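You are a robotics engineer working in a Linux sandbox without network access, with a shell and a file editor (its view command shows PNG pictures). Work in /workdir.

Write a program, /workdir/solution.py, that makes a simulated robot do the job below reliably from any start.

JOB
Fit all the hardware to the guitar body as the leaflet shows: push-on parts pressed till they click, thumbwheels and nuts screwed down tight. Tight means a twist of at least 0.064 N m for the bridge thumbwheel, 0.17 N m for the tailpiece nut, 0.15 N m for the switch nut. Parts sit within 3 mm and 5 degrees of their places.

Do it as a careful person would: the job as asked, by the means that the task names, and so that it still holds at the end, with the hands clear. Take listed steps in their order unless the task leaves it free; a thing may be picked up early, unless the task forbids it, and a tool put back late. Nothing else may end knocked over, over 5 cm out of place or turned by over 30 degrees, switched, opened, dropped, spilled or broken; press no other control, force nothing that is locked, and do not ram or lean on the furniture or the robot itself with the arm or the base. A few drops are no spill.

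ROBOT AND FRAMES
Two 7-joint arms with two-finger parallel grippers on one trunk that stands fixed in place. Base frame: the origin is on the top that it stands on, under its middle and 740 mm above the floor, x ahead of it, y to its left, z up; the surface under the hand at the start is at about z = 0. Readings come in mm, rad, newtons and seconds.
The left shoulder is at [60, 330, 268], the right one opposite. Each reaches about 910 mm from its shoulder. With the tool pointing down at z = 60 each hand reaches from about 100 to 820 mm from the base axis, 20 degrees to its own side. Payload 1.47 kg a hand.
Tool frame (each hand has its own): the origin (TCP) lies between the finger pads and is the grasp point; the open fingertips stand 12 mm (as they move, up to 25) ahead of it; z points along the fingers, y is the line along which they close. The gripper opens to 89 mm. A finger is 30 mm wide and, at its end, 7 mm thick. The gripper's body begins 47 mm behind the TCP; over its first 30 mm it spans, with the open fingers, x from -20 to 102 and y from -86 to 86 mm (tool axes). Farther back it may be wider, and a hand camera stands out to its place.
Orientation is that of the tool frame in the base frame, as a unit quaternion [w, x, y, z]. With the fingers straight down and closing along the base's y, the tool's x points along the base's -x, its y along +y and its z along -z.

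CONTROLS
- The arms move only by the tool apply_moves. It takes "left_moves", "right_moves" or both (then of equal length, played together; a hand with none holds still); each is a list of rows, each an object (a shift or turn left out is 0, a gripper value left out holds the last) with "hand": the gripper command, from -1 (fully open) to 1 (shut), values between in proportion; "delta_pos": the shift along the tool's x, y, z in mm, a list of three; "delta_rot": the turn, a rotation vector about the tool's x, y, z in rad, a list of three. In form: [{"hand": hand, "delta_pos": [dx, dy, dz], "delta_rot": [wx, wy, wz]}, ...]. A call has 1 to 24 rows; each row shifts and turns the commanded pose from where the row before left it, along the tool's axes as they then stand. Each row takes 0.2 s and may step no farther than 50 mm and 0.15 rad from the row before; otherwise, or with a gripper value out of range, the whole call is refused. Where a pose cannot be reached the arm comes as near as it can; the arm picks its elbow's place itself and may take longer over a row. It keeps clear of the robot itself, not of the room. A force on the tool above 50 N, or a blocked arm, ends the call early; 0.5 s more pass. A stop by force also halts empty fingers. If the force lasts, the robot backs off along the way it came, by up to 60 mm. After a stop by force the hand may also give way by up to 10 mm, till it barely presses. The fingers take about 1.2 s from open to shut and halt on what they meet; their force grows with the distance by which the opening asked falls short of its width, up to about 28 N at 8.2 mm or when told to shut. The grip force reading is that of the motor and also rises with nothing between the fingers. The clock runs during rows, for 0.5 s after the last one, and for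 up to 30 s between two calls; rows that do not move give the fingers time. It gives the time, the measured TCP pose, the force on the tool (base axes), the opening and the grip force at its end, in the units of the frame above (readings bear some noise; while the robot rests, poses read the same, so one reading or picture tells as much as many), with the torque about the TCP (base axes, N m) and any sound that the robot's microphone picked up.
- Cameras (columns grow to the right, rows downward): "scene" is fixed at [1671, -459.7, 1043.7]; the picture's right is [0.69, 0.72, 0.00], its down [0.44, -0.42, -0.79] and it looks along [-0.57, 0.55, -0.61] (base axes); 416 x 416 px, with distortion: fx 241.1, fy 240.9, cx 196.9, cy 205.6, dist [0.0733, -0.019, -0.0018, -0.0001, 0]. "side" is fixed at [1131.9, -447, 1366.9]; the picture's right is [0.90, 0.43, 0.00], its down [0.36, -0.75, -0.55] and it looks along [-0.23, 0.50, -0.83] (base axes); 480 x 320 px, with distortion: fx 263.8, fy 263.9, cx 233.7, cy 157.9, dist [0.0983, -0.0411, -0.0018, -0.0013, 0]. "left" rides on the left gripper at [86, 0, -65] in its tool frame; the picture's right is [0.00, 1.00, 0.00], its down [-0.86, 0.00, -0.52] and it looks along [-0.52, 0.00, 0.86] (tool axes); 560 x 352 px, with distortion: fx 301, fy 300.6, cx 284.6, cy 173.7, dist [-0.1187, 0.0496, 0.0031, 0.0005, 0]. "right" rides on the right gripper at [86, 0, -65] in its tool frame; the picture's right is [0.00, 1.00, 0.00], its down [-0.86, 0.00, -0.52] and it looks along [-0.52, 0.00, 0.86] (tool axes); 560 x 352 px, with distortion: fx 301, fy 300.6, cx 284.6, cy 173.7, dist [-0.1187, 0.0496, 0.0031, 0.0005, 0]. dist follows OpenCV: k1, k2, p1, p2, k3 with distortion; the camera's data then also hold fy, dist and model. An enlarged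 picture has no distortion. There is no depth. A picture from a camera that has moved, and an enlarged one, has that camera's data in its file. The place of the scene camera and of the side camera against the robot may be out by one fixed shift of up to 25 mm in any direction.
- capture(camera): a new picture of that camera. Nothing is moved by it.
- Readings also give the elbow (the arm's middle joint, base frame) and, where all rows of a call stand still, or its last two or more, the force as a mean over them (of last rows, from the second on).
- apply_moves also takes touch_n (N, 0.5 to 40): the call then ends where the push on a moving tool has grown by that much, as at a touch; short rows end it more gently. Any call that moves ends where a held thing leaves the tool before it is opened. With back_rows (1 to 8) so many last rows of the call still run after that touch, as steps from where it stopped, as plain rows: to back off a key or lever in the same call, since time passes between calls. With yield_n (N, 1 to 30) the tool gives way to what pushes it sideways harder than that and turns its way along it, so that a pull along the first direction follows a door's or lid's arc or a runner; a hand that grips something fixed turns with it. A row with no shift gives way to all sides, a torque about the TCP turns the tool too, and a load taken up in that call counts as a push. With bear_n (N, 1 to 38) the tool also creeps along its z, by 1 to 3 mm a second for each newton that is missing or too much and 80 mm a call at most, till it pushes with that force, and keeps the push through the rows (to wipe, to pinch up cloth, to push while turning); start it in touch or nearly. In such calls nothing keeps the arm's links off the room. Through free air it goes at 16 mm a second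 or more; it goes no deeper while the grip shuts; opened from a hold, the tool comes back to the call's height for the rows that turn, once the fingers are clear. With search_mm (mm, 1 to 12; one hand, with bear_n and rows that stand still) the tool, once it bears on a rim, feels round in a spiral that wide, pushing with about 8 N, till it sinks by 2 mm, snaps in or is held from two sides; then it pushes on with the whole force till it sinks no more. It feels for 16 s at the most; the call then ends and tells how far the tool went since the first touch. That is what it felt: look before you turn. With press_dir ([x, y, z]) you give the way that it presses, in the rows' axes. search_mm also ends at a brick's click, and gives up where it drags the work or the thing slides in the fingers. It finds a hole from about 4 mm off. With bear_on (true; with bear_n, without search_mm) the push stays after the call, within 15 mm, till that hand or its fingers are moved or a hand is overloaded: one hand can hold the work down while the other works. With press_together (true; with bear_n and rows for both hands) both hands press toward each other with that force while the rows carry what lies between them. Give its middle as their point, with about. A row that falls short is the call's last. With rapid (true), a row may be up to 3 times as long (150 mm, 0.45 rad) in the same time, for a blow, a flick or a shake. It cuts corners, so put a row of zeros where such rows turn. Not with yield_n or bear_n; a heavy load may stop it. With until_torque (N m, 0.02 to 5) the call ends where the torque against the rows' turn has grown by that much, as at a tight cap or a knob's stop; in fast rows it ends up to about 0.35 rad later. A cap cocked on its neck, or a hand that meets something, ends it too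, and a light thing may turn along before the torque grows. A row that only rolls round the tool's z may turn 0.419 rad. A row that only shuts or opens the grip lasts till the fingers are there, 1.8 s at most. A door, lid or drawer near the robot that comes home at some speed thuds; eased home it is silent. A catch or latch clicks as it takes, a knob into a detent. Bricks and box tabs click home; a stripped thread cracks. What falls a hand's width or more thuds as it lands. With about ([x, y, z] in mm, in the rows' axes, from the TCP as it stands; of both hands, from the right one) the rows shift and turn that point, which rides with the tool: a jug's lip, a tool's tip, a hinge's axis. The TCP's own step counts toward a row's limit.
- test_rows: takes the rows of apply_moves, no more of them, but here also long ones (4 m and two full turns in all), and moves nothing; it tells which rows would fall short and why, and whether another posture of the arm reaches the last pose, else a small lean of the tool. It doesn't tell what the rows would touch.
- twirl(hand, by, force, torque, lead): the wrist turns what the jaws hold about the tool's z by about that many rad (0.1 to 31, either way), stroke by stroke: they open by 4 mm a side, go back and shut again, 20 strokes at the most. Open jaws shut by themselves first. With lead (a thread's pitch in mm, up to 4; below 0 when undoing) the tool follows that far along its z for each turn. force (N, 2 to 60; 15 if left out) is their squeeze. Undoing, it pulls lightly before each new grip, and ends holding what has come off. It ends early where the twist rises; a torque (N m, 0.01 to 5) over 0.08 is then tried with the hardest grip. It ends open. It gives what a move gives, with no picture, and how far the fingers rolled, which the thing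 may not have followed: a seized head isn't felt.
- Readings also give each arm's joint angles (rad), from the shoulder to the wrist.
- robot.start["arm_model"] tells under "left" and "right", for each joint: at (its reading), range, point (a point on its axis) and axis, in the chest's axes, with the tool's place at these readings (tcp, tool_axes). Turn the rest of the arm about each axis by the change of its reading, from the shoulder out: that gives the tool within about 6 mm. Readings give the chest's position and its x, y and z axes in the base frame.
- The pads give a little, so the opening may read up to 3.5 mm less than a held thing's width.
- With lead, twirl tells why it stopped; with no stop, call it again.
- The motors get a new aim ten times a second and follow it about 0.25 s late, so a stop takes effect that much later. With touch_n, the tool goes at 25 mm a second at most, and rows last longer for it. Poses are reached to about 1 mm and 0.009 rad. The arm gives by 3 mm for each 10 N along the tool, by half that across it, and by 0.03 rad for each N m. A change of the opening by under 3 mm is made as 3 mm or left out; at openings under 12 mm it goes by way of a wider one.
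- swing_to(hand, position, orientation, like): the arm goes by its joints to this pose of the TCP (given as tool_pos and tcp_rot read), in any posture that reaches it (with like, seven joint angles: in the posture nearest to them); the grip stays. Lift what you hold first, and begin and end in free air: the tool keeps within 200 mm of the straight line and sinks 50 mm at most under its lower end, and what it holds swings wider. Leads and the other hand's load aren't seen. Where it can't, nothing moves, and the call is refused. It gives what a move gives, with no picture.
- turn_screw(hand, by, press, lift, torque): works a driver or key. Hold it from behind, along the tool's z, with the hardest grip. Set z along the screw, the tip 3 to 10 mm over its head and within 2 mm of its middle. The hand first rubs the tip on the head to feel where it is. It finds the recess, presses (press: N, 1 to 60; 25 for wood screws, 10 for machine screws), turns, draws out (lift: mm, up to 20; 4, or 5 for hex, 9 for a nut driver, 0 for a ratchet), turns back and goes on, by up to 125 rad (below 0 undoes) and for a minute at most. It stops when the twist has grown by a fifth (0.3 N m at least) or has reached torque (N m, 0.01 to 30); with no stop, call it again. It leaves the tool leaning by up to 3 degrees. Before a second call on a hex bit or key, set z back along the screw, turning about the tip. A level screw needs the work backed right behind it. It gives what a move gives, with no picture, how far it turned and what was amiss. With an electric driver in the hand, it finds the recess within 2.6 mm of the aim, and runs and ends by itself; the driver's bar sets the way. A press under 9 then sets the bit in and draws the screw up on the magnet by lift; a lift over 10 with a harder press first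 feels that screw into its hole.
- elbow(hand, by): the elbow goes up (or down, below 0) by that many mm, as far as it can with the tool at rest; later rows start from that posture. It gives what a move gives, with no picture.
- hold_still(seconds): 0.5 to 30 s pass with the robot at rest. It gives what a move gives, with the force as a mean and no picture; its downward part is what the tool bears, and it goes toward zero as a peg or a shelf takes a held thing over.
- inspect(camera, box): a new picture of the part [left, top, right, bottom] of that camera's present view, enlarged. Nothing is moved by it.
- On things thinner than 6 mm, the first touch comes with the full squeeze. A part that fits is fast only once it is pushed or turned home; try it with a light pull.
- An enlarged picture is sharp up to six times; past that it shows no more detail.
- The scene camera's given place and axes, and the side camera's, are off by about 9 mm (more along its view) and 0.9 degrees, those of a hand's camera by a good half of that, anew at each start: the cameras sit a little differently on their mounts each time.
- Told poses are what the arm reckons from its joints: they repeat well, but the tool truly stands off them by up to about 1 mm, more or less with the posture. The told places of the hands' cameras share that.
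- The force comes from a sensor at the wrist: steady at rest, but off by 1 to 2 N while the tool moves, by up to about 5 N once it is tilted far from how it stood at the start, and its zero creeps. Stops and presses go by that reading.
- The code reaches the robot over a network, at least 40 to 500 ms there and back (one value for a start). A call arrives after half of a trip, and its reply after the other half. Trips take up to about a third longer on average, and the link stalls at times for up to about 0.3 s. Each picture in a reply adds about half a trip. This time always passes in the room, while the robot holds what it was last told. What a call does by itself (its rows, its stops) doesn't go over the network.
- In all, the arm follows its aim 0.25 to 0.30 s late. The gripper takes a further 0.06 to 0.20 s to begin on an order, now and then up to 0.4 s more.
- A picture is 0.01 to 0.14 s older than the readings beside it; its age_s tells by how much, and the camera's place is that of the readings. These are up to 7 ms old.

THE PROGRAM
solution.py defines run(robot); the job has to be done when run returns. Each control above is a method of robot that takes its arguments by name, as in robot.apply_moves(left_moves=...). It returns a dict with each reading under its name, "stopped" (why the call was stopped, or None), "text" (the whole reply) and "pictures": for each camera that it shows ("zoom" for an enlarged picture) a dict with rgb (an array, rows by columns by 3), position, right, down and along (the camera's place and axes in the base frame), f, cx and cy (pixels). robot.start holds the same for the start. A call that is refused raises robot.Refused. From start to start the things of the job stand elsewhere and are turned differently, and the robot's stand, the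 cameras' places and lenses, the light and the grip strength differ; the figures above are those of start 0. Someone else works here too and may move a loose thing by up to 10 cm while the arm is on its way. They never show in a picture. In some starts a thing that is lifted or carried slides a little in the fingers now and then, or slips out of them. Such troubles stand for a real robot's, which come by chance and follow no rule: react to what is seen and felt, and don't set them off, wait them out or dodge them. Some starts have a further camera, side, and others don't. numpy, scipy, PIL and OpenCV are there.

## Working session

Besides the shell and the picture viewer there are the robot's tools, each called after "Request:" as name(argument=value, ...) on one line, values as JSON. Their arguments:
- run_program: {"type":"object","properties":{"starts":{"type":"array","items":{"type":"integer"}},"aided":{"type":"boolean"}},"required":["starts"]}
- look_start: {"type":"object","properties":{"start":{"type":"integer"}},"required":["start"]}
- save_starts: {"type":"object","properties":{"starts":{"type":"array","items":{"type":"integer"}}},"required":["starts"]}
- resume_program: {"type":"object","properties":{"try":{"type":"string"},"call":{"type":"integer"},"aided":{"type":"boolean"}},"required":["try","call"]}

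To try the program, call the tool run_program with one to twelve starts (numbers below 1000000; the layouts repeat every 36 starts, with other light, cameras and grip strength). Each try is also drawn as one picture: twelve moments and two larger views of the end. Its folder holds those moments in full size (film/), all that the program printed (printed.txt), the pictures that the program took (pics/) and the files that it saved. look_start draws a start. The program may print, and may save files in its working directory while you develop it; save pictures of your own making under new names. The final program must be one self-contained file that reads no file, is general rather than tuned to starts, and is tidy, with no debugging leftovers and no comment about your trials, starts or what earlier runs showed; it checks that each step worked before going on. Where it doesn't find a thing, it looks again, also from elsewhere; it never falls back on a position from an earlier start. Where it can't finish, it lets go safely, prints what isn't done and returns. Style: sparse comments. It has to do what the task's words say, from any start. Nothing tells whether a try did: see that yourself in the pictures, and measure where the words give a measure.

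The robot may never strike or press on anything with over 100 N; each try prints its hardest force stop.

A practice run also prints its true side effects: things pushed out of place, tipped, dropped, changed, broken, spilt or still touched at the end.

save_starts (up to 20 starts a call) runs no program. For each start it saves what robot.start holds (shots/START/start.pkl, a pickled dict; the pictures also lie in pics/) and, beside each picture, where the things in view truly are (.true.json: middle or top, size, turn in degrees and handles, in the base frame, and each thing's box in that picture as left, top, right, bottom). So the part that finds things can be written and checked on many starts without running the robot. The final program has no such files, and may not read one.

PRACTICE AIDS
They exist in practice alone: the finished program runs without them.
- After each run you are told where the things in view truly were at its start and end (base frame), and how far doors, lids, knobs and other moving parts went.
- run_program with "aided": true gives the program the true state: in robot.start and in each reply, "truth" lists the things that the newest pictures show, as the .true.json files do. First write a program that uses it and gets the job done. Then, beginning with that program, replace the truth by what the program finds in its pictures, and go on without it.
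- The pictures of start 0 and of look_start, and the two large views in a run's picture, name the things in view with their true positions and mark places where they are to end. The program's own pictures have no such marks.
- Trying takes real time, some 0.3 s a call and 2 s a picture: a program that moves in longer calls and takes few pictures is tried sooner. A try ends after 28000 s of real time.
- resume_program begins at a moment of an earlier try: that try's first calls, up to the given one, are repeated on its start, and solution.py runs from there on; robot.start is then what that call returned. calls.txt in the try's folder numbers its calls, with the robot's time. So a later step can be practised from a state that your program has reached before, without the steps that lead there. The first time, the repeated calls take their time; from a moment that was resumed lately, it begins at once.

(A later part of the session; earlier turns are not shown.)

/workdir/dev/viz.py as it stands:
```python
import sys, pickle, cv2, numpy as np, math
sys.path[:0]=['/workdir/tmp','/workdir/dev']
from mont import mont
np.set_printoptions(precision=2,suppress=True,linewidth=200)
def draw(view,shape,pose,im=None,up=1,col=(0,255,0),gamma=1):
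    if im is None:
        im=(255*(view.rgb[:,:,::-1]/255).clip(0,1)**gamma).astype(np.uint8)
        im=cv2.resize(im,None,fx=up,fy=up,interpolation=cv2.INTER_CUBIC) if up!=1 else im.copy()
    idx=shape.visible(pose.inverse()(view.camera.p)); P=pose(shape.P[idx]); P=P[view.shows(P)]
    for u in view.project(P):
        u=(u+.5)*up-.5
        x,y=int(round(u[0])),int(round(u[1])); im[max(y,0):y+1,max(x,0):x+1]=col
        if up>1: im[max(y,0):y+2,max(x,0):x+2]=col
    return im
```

```bash
cd /workdir && cat tmp/gm1.py tmp/mont.py tmp/starts.py; cat shots/0/pics/000_scene.true.json | head -60; ls shots/0/pics
```

```text
import sys; sys.path[:0]=['dev','tmp']
exec(open('src/10_vision.py').read())
from viz import *
xb=np.load('tmp/boot.npy')
L=[p for p in pickle.load(open('runs/008_start0/log.pkl','rb')) if p['tag']=='']
M={'left':Pose().nudged(xb[:6]),'right':Pose().nudged(xb[6:12])}
FING=[prism(oblong(36,40,0,(0,s*62)),-60,16) for s in (1,-1)]
FP=Shape(FING).planes
V=[View(p,M[p['hand']],[(Pose(p['tp'],p['tR']),pl,0) for pl in FP]) for p in L]
G=flat(539,-35,0,math.radians(92.66))@flat(0,1.2)
def px(l): return [((u*.33-220),(160-v*.33-1.2)) for u,v in l]
K=np.array(px([(1200,589),(1160,589),(1125,593),(1100,605),(1080,630),(1073,658),(1085,683),(1115,713),(1155,745),(1173,770),(1170,800),(1145,828),(1100,846),(1030,852),(950,850),(870,838),(800,825),(730,820),(660,825),(590,848),(530,883),(470,915),(400,936),(320,945),(250,930),(180,890),(115,830),(70,755),(45,675),(34,580),(35,470),(43,370),(60,275),(95,190),(145,115),(205,63),(275,33),(360,23),(450,34),(530,60),(600,93),(660,125),(720,145),(780,151),(850,143),(920,120),(1000,102),(1080,94),(1150,99),(1215,124),(1265,158),(1295,198),(1298,228),(1275,255),(1225,280),(1170,300),(1148,325),(1145,350),(1165,368),(1200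,374)]))[::-1]
POSTS=dict(stud0=(-126,41,1.9,62),stud1=(-126,-41,1.9,62),br0=(-77,37,1.5,66),br1=(-77,-37,1.5,66),k0=(-159,-81,2,58),k1=(-133,-121,2,58),k2=(-101,-87,2,58),k3=(-73,-123,2,58),pg0=(10,-79,1.5,57),pg1=(93,-79,1.5,57),sw=(128,91,1,70))
par=dict(top=41.7,cw=41.,ch=73.,ctop=41.7,floor=26.,c0=-26.,c1=68.,bw=6.,bh=20.,h0=120.,h1=162.,hv=18.,hr=2.,hz=26.3,pk=105.,pv=28.)
names=list(par)
def model(x,off):
    p=dict(zip(names,x)); P=[];N=[];Tn=[]
    t=unit(np.gradient(K,axis=0)); kn=K+off[:,None]*t[:,::-1]*[1,-1]
    def add(pts,closed,kind):
        q=np.r_[pts,pts[:1]] if closed else pts
        a,b=q[:-1],q[1:]; P.append((a+b)/2); Tn.append(unit(b-a)); N.append(np.full(len(a),kind))
    def dense(poly,n): return np.concatenate([np.linspace(a,b,n,endpoint=False) for a,b in zip(poly,np.roll(poly,-1,0))])
    add(raised(curve(kn,700,False),p['top']),False,0)
    for c in (p['c0'],p['c1']):
        add(raised(dense(oblong(p['cw'],p['ch'],0,(c,0))[::-1],25),p['ctop']),True,1)
        add(raised(dense(oblong(p['bw'],p['bh'],0,(c,0)),10),p['floor']),True,2)
    for u in (p['h0'],p['h1']):
        for s in (1,-1): add(raised(circle(p['hr'],(u,s*p['hv']),12),p['hz']),True,3)
    add(raised(dense(np.array([[170,p['pv']],[170,-p['pv']],[p['pk'],-p['pv']],[p['pk'],p['pv']]]),25)[25:],p['ctop']),False,4)
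    return np.concatenate(P),np.concatenate(Tn),np.concatenate(N),kn
n=len(names); nk=len(K); nv=len(V)
x=np.r_[[par[k] for k in names],np.zeros(nk),xb[:12],np.zeros(6*nv)]
x0=x.copy()
sig=np.r_[np.full(n,3.),np.full(nk,3.),np.tile([20,20,20,3,3,3],2),np.tile([.4,.4,.4,.06,.06,.06],nv)]
for k in ('c0','c1','h0','h1','hv'): sig[names.index(k)]=1e-3
def cam(x,i):
    h=n+nk+(0 if L[i]['hand']=='left' else 6); c=V[i].told@Pose().nudged(x[h:h+6])
    d=x[n+nk+12+6*i:][:6]; T=Pose(L[i]['tp']); return T.nudged(d)@T.inverse()@c
for reach in (10,8,5,3,3,2,2):
    P,T,kind,kn=model(x[:n],x[n:n+nk])
    dP=[(model(*np.split((x+.01*(np.arange(len(x))==k))[:n+nk],[n]))[0]-P)/.01 for k in range(n+nk)]
    H=np.diag(1/sig**2); g=-(x-x0)/sig**2; rs=[]
    for i,v in enumerate(V):
        v.camera=cam(x,i); eye=G.inverse()(v.camera.p); e=unit(eye-P)
        ok=np.where((kind==2)|(kind==3),e[:,2]>.75,(e*np.cross(T,Z)).sum(1)<-0.05)&v.shows(G(P))
        Pw=G(P[ok]); uv=v.project(Pw); nr=unit(v.project(G(P[ok]+.1*T[ok]))-uv)[:,::-1]*[1,-1]
        o,s=edge_peaks(v,uv,nr,reach); w=s*np.exp(-.5*(o/(reach/2))**2); k=w.argmax(1); r=o[np.arange(len(k)),k]; w=w.max(1); w=w/(w+.2)/(1+(r/(reach/3))**2)/.25
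        J=np.zeros((len(r),len(x)))
        for k in range(n+nk): J[:,k]=((v.project(G(P[ok]+.01*dP[k][ok]))-uv)*nr).sum(1)/.01
        h=n+nk+(0 if L[i]['hand']=='left' else 6)
        for k in list(range(h,h+6))+list(range(n+nk+12+6*i,n+nk+18+6*i)):
            J[:,k]=((v.project(Pw,cam(x+.01*(np.arange(len(x))==k),i))-uv)*nr).sum(1)/.01
        H+=J.T@(w[:,None]*J); g+=J.T@(w*r); rs.append(np.c_[r,kind[ok]])
    x+=np.linalg.solve(H,g); rs=np.concatenate(rs); print(reach,[round(float(np.median(abs(rs[rs[:,1]==k,0]))),2) for k in range(5)])
print(dict(zip(names,x[:n].round(2).tolist()))); print(x[n+nk:n+nk+12]); 

pickle.dump(dict(x=x,kn=kn,cams=[(cam(x,i).p,cam(x,i).R) for i in range(nv)],G=(G.p,G.R)),open('tmp/gm1.pkl','wb'))
import sys, cv2, numpy as np
def mont(files, out, cols=2, scale=1.0, labels=True):
    ims=[]
    for f in files:
        im=cv2.imread(f) if isinstance(f,str) else f
        if scale!=1: im=cv2.resize(im,None,fx=scale,fy=scale,interpolation=cv2.INTER_AREA if scale<1 else cv2.INTER_CUBIC)
        if labels and isinstance(f,str): cv2.putText(im,f.split('/')[-1][:-4],(3,14),0,0.45,(0,255,255),1)
        ims.append(im)
    H=max(i.shape[0] for i in ims); W=max(i.shape[1] for i in ims)
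    rows=(len(ims)+cols-1)//cols
    M=np.zeros((rows*H,cols*W,3),np.uint8)
    for k,i in enumerate(ims):
        M[k//cols*H:k//cols*H+i.shape[0],k%cols*W:k%cols*W+i.shape[1]]=i
    cv2.imwrite(out,M)
if __name__=='__main__':
    mont(sys.argv[4:],sys.argv[1],int(sys.argv[2]),float(sys.argv[3]))
import sys; sys.path[:0]=['dev','tmp']
from geo import *
import json
from mont import mont
for hand,out in (('left','tmp/a.png'),('right','tmp/b.png')):
    ims=[]
    for s in range(36):
        d=pickle.load(open(f'shots/{s}/start.pkl','rb'))
        T=json.load(open(f'shots/{s}/pics/000_side.true.json'))['things']
        y0=[t for t in T if t['name']=='switch washer'][0]['centre'][1]-255
        if hand=='left': y,x=np.meshgrid(np.arange(170,500,1.05)+y0,np.arange(320,680,1.15))
        else: y,x=np.meshgrid(np.arange(-540,-240,1.3)+y0,np.arange(360,710,1.3))
        im=View(d['pictures'][hand]).sample(np.stack([x,y,x*0+15],-1))[:,:,::-1].copy()
        cv2.putText(im,str(s),(3,18),0,.6,(0,255,255),2); ims.append(im)
    mont(ims,out,6 if hand=='left' else 9)
{"time_s": 0.0, "things": [{"name": "guitar body", "centre": [539.0, -35.0, 35.0], "size": [421.0, 307.0, 70.0], "yaw": 93.0, "tilt": 0, "foot_top_z": [0.0, 70.0], "box": [87, 205, 157, 256]}, {"name": "saddle bridge", "centre": [337.0, 301.0, 7.0], "size": [14.0, 90.0, 15.0], "yaw": -180.0, "tilt": 90, "foot_top_z": [0.0, 14.0], "box": [146, 192, 157, 198]}, {"name": "tailpiece", "centre": [438.0, 377.0, 15.0], "size": [19.0, 104.0, 13.0], "yaw": 90.0, "tilt": 0, "foot_top_z": [8.0, 21.0], "box": [163, 193, 173, 200]}, {"name": "switch washer", "centre": [520.0, 255.0, 19.0], "size": [35.0, 35.0, 2.0], "yaw": 90.0, "tilt": 0, "foot_top_z": [18.0, 20.0]}, {"name": "black pickup", "centre": [659.0, -312.0, 22.0], "size":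 [38.0, 70.0, 28.0], "yaw": -19.0, "tilt": 0, "foot_top_z": [8.0, 36.0], "box": [81, 257, 97, 270]}, {"name": "pickup ring", "centre": [512.0, -319.0, 12.0], "size": [50.0, 92.0, 8.0], "yaw": 87.0, "tilt": 0, "foot_top_z": [8.0, 16.0], "box": [69, 243, 84, 257]}, {"name": "cream pickup", "centre": [613.0, -411.0, 22.0], "size": [38.0, 70.0, 28.0], "yaw": 82.0, "tilt": 0, "foot_top_z": [8.0, 36.0], "box": [59, 262, 72, 277]}, {"name": "pickup ring", "centre": [498.0, -441.0, 12.0], "size": [50.0, 92.0, 8.0], "yaw": -167.0, "tilt": 0, "foot_top_z": [8.0, 16.0], "box": [40, 253, 63, 269]}, {"name": "bridge thumbwheel", "centre": [520.0, 315.0, 12.0], "size": [23.0, 23.0, 8.0], "yaw": 90.0, "tilt": 0, "foot_top_z": [8.0, 16.0]}, {"name": "tailpiece nut", "centre": [420.0, 266.0, 16.0], "size": [23.0, 23.0, 16.0], "yaw": 131.0, "tilt": 0, "foot_top_z": [8.0, 24.0]}, {"name": "bridge thumbwheel", "centre": [534.0, 379.0, 12.0], "size": [23.0, 23.0, 8.0], "yaw": 34.0, "tilt": 0, "foot_top_z": [8.0, 16.0]}, {"name": "tailpiece nut", "centre": [463.0, 264.0, 16.0], "size": [23.0, 23.0, 16.0], "yaw": -104.0, "tilt": 0, "foot_top_z": [8.0, 24.0]}, {"name": "volume knob", "centre": [583.0, 264.0, 17.0], "size": [23.0, 23.0, 19.0], "yaw": -42.0, "tilt": 0, "foot_top_z": [8.0, 27.0]}, {"name": "volume knob", "centre": [398.0, 461.0, 9.0], "size": [23.0, 23.0, 19.0], "yaw": 62.0, "tilt": 0, "foot_top_z": [0.0, 19.0]}, {"name": "tone knob", "centre": [616.0, 346.0, 17.0], "size": [23.0, 23.0, 19.0], "yaw": -65.0, "tilt": 0, "foot_top_z": [8.0, 27.0]}, {"name": "tone knob", "centre": [609.0, 474.0, 9.0], "size": [23.0, 23.0, 19.0], "yaw": -96.0, "tilt": 0, "foot_top_z": [0.0, 19.0]}]}000_left.json
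000_left.png
000_left.true.json
000_right.json
000_right.png
000_right.true.json
000_scene.json
000_scene.png
000_scene.true.json
000_side.json
000_side.png
000_side.true.json
```

View /workdir/start0/pics/000_side.png

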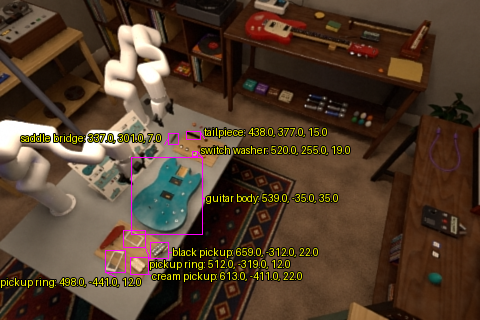

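View /workdir/runs/009_start0/film.png

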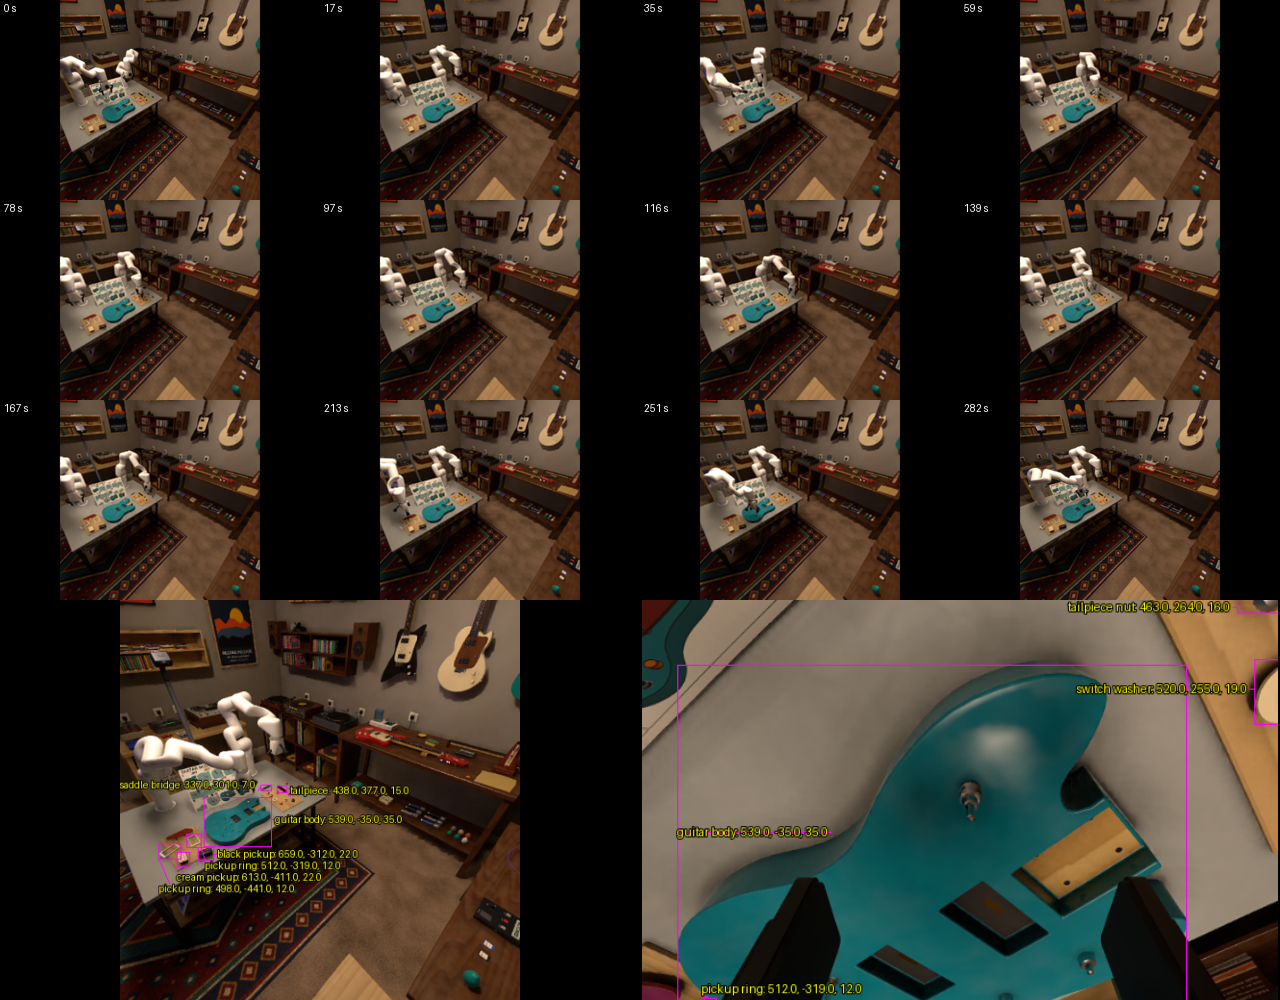

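```bash
cd /workdir && ls runs/009_start0/pics | head -120 | tr '\n' ' '; ls runs/006_start0/pics runs/005_start0/pics runs/007_start0/pics | tr '\n' ' '; python3 tmp/mont.py tmp/a.png 2 1.3 shots/1/pics/000_left.png shots/1/pics/000_right.png shots/27/pics/000_left.png shots/13/pics/000_right.png
```

```text
000_left.json 000_left.png 000_right.json 000_right.png 000_scene.json 000_scene.png 000_side.json 000_side.png 005_zoom.json 005_zoom.png 007_zoom.json 007_zoom.png 009_zoom.json 009_zoom.png 011_zoom.json 011_zoom.png 014_zoom.json 014_zoom.png 016_zoom.json 016_zoom.png 018_zoom.json 018_zoom.png 021_zoom.json 021_zoom.png 023_zoom.json 023_zoom.png 025_zoom.json 025_zoom.png 033_right.json 033_right.png 034_zoom.json 034_zoom.png 037_right.json 037_right.png 038_zoom.json 038_zoom.png 045_zoom.json 045_zoom.png 047_zoom.json 047_zoom.png 050_zoom.json 050_zoom.png 054_zoom.json 054_zoom.png 056_zoom.json 056_zoom.png 059_zoom.json 059_zoom.png 063_zoom.json 063_zoom.png 065_zoom.json 065_zoom.png 068_zoom.json 068_zoom.png 072_zoom.json 072_zoom.png 074_zoom.json 074_zoom.png 077_zoom.json 077_zoom.png 081_zoom.json 081_zoom.png 083_zoom.json 083_zoom.png 086_zoom.json 086_zoom.png 090_zoom.json 090_zoom.png 092_zoom.json 092_zoom.png 095_zoom.json 095_zoom.png 099_zoom.json 099_zoom.png 101_zoom.json 101_zoom.png 103_zoom.json 103_zoom.png 107_zoom.json 107_zoom.png 110_zoom.json 110_zoom.png 112_zoom.json 112_zoom.png 116_zoom.json 116_zoom.png 118_zoom.json 118_zoom.png 120_zoom.json 120_zoom.png 124_zoom.json 124_zoom.png 126_zoom.json 126_zoom.png 129_zoom.json 129_zoom.png 132_zoom.json 132_zoom.png 135_zoom.json 135_zoom.png 137_zoom.json 137_zoom.png 141_zoom.json 141_zoom.png 143_zoom.json 143_zoom.png 145_zoom.json 145_zoom.png 149_zoom.json 149_zoom.png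 151_zoom.json 151_zoom.png 153_zoom.json 153_zoom.png 157_zoom.json 157_zoom.png 159_zoom.json 159_zoom.png 161_zoom.json 161_zoom.png runs/005_start0/pics: 000_left.json 000_left.png 000_right.json 000_right.png 000_scene.json 000_scene.png 000_side.json 000_side.png 005_right.json 005_right.png 006_zoom.json 006_zoom.png 007_zoom.json 007_zoom.png 008_zoom.json 008_zoom.png 009_zoom.json 009_zoom.png 010_zoom.json 010_zoom.png 011_zoom.json 011_zoom.png 012_zoom.json 012_zoom.png 013_zoom.json 013_zoom.png 014_zoom.json 014_zoom.png 015_zoom.json 015_zoom.png  runs/006_start0/pics: 000_left.json 000_left.png 000_right.json 000_right.png 000_scene.json 000_scene.png 000_side.json 000_side.png 005_right.json 005_right.png 006_zoom.json 006_zoom.png 007_zoom.json 007_zoom.png 008_zoom.json 008_zoom.png 009_zoom.json 009_zoom.png 010_zoom.json 010_zoom.png 011_zoom.json 011_zoom.png 012_zoom.json 012_zoom.png 013_zoom.json 013_zoom.png 014_zoom.json 014_zoom.png  runs/007_start0/pics: 000_left.json 000_left.png 000_right.json 000_right.png 000_scene.json 000_scene.png 000_side.json 000_side.png 002_zoom.json 002_zoom.png 004_zoom.json 004_zoom.png 006_zoom.json 006_zoom.png 009_zoom.json 009_zoom.png 011_zoom.json 011_zoom.png 013_zoom.json 013_zoom.png 015_zoom.json 015_zoom.png 018_zoom.json 018_zoom.png 020_zoom.json 020_zoom.png 022_zoom.json 022_zoom.png 026_zoom.json 026_zoom.png 028_zoom.json 028_zoom.png 031_zoom.json 031_zoom.png 033_zoom.json 033_zoom.png 035_zoom.json 035_zoom.png 038_zoom.json 038_zoom.png 040_zoom.json 040_zoom.png 042_zoom.json 042_zoom.png 045_zoom.json 045_zoom.png 047_zoom.json 047_zoom.png 049_zoom.json 049_zoom.png 
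```

View /workdir/tmp/a.png

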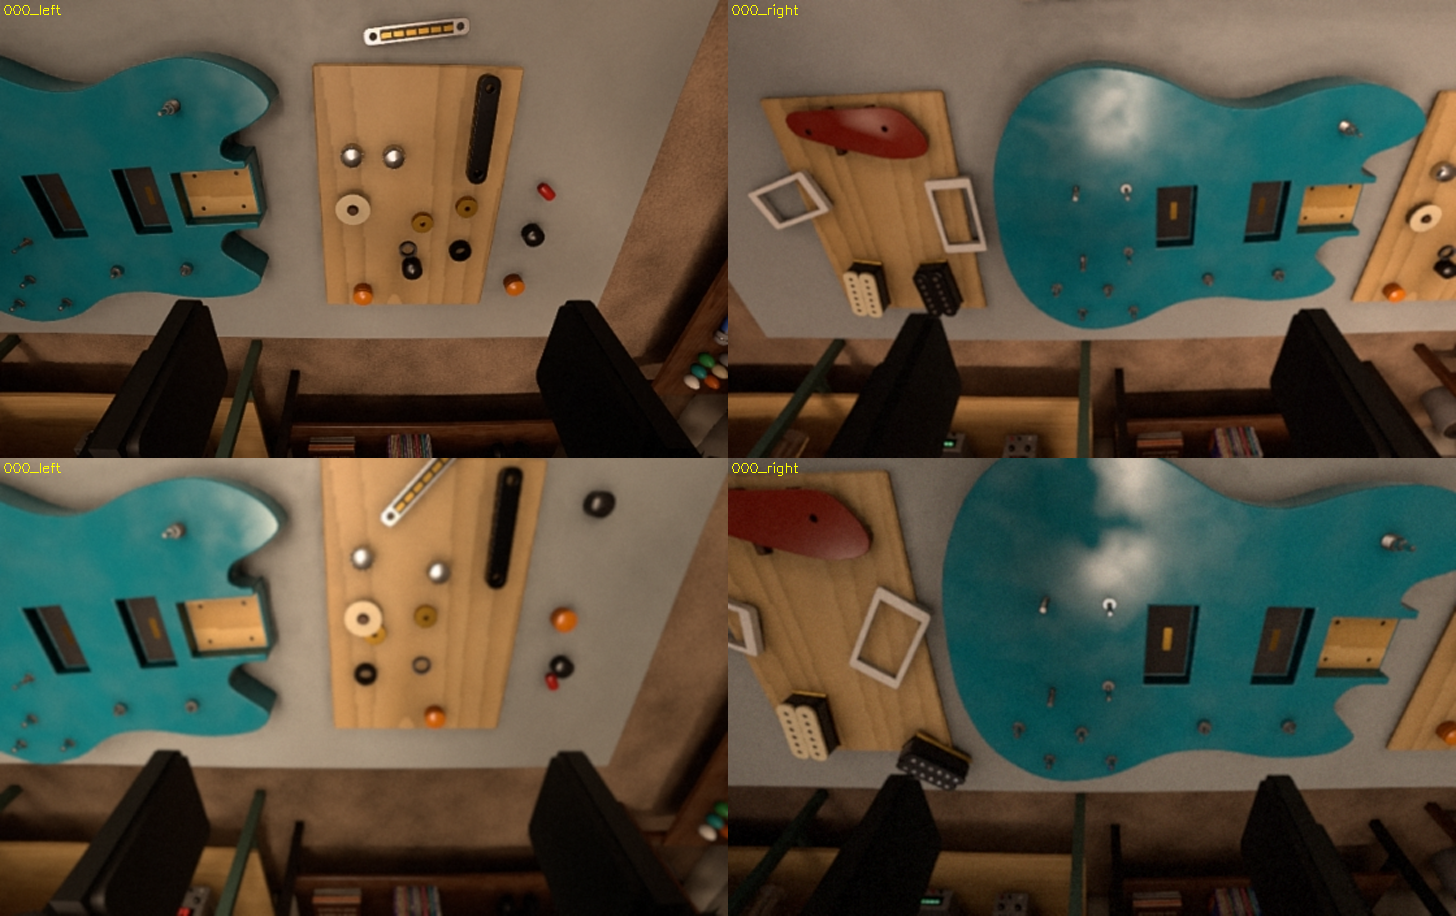

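```bash
cd /workdir && P=runs/009_start0/pics; python3 tmp/mont.py tmp/a.png 5 0.55 $(for n in 045 047 054 056 063 065 072 074 081 083 090 092 099 101 107 110 116 118 124 126 132 135 141 143 149 151 157 159 005 011; do echo $P/${n}_zoom.png; done); P=runs/006_start0/pics; python3 tmp/mont.py tmp/b.png 3 0.9 $P/006_zoom.png $P/007_zoom.png $P/008_zoom.png $P/009_zoom.png $P/010_zoom.png $P/011_zoom.png $P/012_zoom.png $P/013_zoom.png $P/014_zoom.png
```

```text
(no output)
```

View /workdir/tmp/a.png

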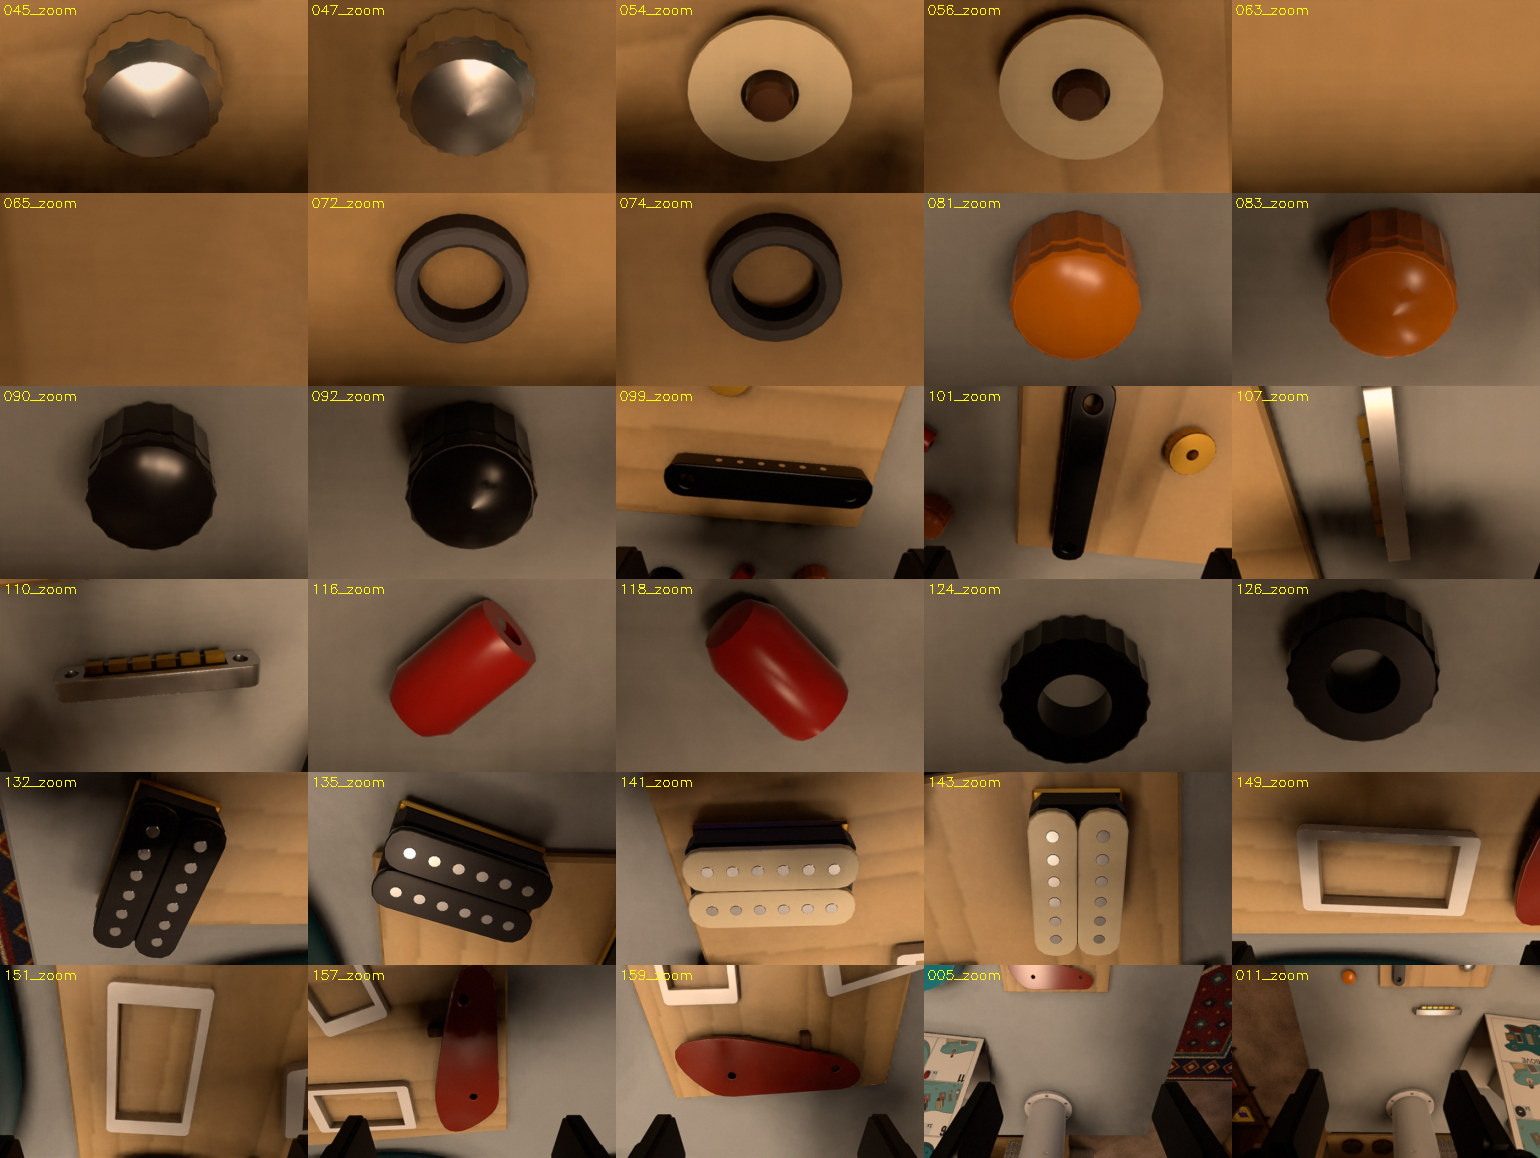

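View /workdir/tmp/b.png

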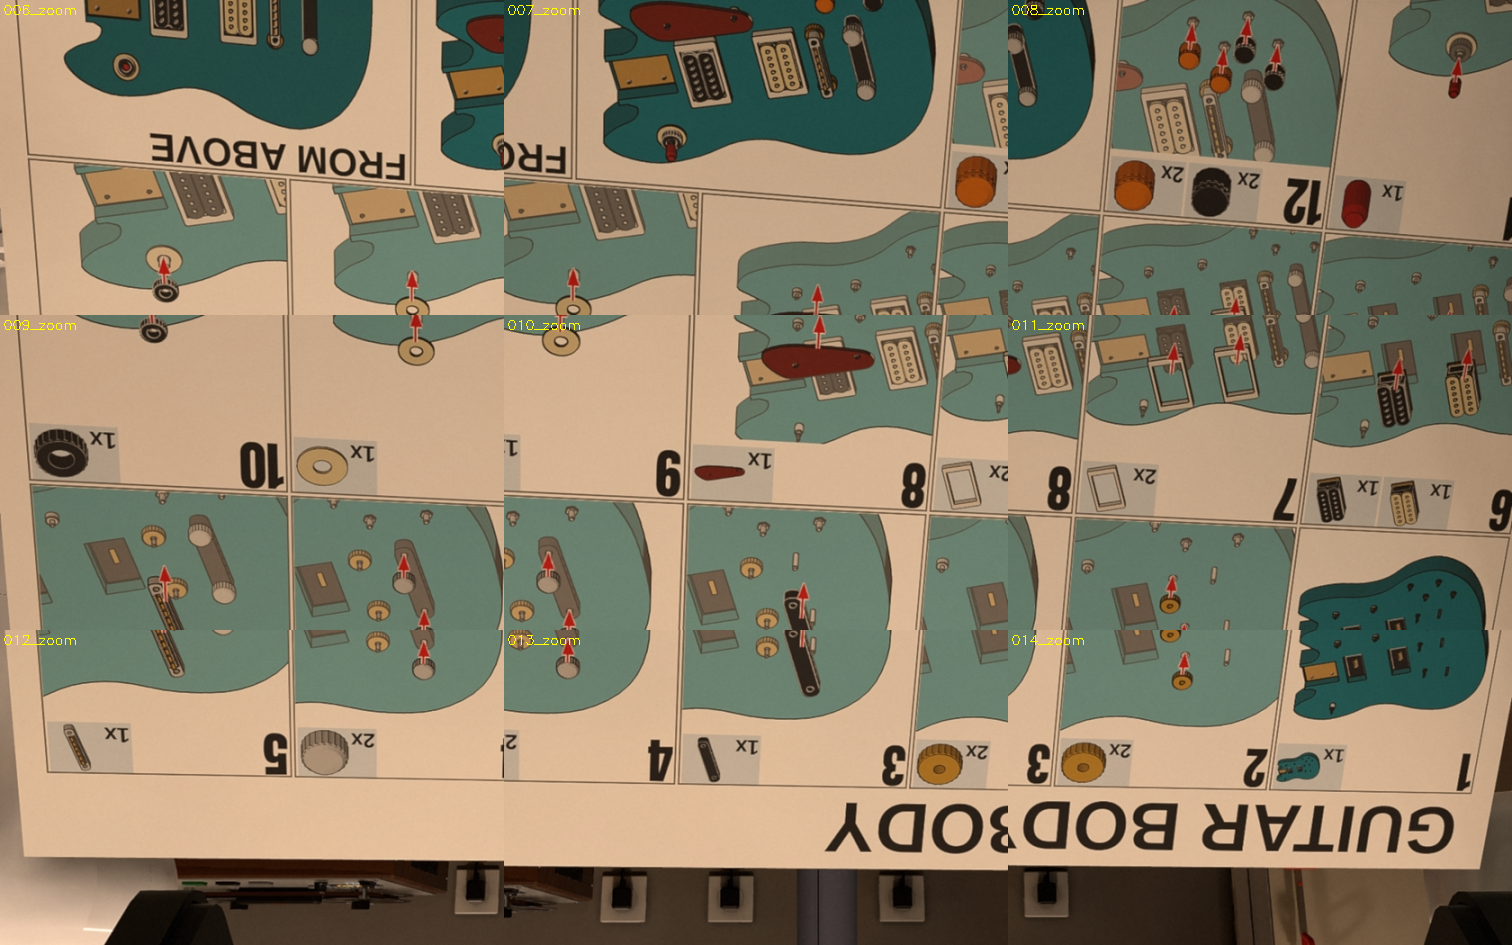

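```bash
cd /workdir && python3 -c "
import pickle,numpy as np
np.set_printoptions(precision=2,suppress=True,linewidth=200)
L=pickle.load(open('runs/009_start0/log.pkl','rb'))
for p in L[10::3]:
    if 'q' in p: print(p['hand'],p['tag'],p['tp'],p['q'])
s=pickle.load(open('shots/0/start.pkl','rb'))
print(s.keys())
m=s['arm_model']['left']
for k in m: print(k,np.array(m[k]).tolist())
print(s['text'][:1500])
"; sed -n 1,12p runs/009_start0/calls.txt | cut -c1-200
```

```text
left nut [420.8 275.5  78.6] [-0.05 -0.07  0.2   2.61  0.01  0.61 -1.64]
left washer [521.4 263.6  82.6] [-0.53  0.27  0.68  2.24 -0.25  0.71 -1.44]
left wheel [521.  323.7  75.5] [-0.61  0.26  0.63  2.25 -0.25  0.69 -1.44]
left holder [574.4 323.8  75.7] [-0.66  0.46  0.72  2.03 -0.42  0.79 -1.31]
left knob [396.6 470.   73.1] [-0.39 -0.06 -0.01  2.62  0.    0.58 -1.63]
left tone [606.2 482.8  72. ] [-0.86  0.62  0.67  1.81 -0.49  0.88 -1.3 ]
left tail [437.6 386.   79.2] [-0.43 -0.02  0.29  2.55  0.01  0.61 -1.63]
left bridge [338.7 309.4  70.3] [ 0.16 -0.34 -0.1   2.9  -0.05  0.58 -1.59]
left tip [446.5 470.   70.4] [-0.65  0.09  0.3   2.46 -0.05  0.6  -1.58]
left snut [502.6 478.2  68.4] [-0.87  0.28  0.55  2.24 -0.25  0.67 -1.44]
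right black [ 659.  -314.4  101.4] [-0.02  0.57  0.06  1.63 -0.04  0.95  1.63]
right cream [ 612.4 -412.8  102.7] [-0.21  0.43  0.07  1.84 -0.04  0.87  1.62]
right ring [ 512.4 -321.2   92.1] [-0.29  0.16  0.31  2.29 -0.07  0.71  1.65]
right guard [ 416.3 -360.9  101.4] [-0.96 -0.24  0.89  2.61  0.29  0.71  1.38]
right stud [ 503.4 -164.8  133. ] [-0.2   0.15  0.57  2.17 -0.11  0.84  1.67]
right post [ 504.4 -115.   132.6] [-0.02  0.22  0.49  2.09 -0.13  0.86  1.69]
right pot [ 630.6 -133.2  131.8] [ 0.14  0.55  0.24  1.59 -0.14  1.02  1.68]
right peg [617.7 -22.  132. ] [ 0.31  0.68  0.27  1.38 -0.18  1.11  1.7 ]
right switch [441.6  88.7 135.2] [ 0.47  0.45  0.42  1.76 -0.21  0.98  1.74]
dict_keys(['stopped', 'text', 'time', 'left_tool_pos', 'left_tcp_rot', 'left_wrist_force', 'left_moment', 'left_grip_width', 'left_grasp_force', 'left_joint angles', 'left_elbow', 'right_tool_pos', 'right_tcp_rot', 'right_wrist_force', 'right_moment', 'right_grip_width', 'right_grasp_force', 'right_joint angles', 'right_elbow', 'chest position', 'chest axes', 'pictures', 'arm_model'])
at [1.39836, -0.78383, -0.83549, 2.27224, -0.55484, 1.47271, -2.34694]
range [[-3.05433, 3.05433], [-2.02458, 2.05949], [-3.05433, 3.05433], [-0.05236, 3.15905], [-3.05433, 3.05433], [-1.65806, 3.10669], [-3.05433, 3.05433]]
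point [[60.0, 330.0, 0.0], [60.0, 330.0, 0.0], [24.5, 533.8, 207.5], [67.1, 515.9, 232.4], [339.9, 297.2, 265.4], [339.9, 297.2, 265.4], [393.4, 242.9, 168.6]]
axis [[0.0, 0.0, -1.0], [0.9852, 0.1716, 0.0], [0.1211, -0.6956, -0.7082], [0.5707, 0.6325, -0.5237], [-0.6986, 0.7092, 0.0952], [0.7124, 0.7017, 0.0009], [-0.0026, 0.0014, 1.0]]
slides [False, False, False, False, False, False, False]
tcp [393.8, 242.7, 18.8]
tool_axes [[-1.0, -0.0016, -0.0026], [-0.0016, 1.0, -0.0014], [0.0026, -0.0014, -1.0]]
time: 0.0
left_tool_pos: [393.8, 242.8, 286.8]
left_tcp_rot: [0.001, -0.001, 1.0, -0.001]
left_wrist_force: [0.0, 0.0, 0.0]
left_moment: [0.0, 0.0, 0.0]
left_grip_width: 88.9
left_grasp_force: 0.1
left_joint angles: [1.398, -0.784, -0.836, 2.272, -0.555, 1.473, -2.347]
left_elbow: [67.1, 516.0, 500.1]
right_tool_pos: [452.0, -98.4, 269.5]
right_tcp_rot: [0.0, 0.0, 1.0, 0.0]
right_wrist_force: [0.0, 0.0, 0.0]
right_moment: [0.0, 0.0, 0.0]
right_grip_width: 88.9
right_grasp_force: 0.1
right_joint angles: [0.531, -0.072, 0.002, 2.0, 0.0, 1.213, -2.608]
right_elbow: [86.9, -314.3, 564.1]
chest position: [-0.0, 0.0, 267.9]
chest axes: [[1.0, 0.0, 0.0], [0.0, 1.0, 0.0], [0.0, 0.0, 1.0]]
1 3.3 s swing_to
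2 6.8 s swing_to
3 7.7 s apply_moves
4 7.8 s inspect
5 8.7 s apply_moves
6 8.8 s inspect
7 10.3 s apply_moves
8 10.4 s inspect
9 11.8 s apply_moves
10 11.9 s inspect
11 13.2 s apply_moves
12 13.3 s inspect
```

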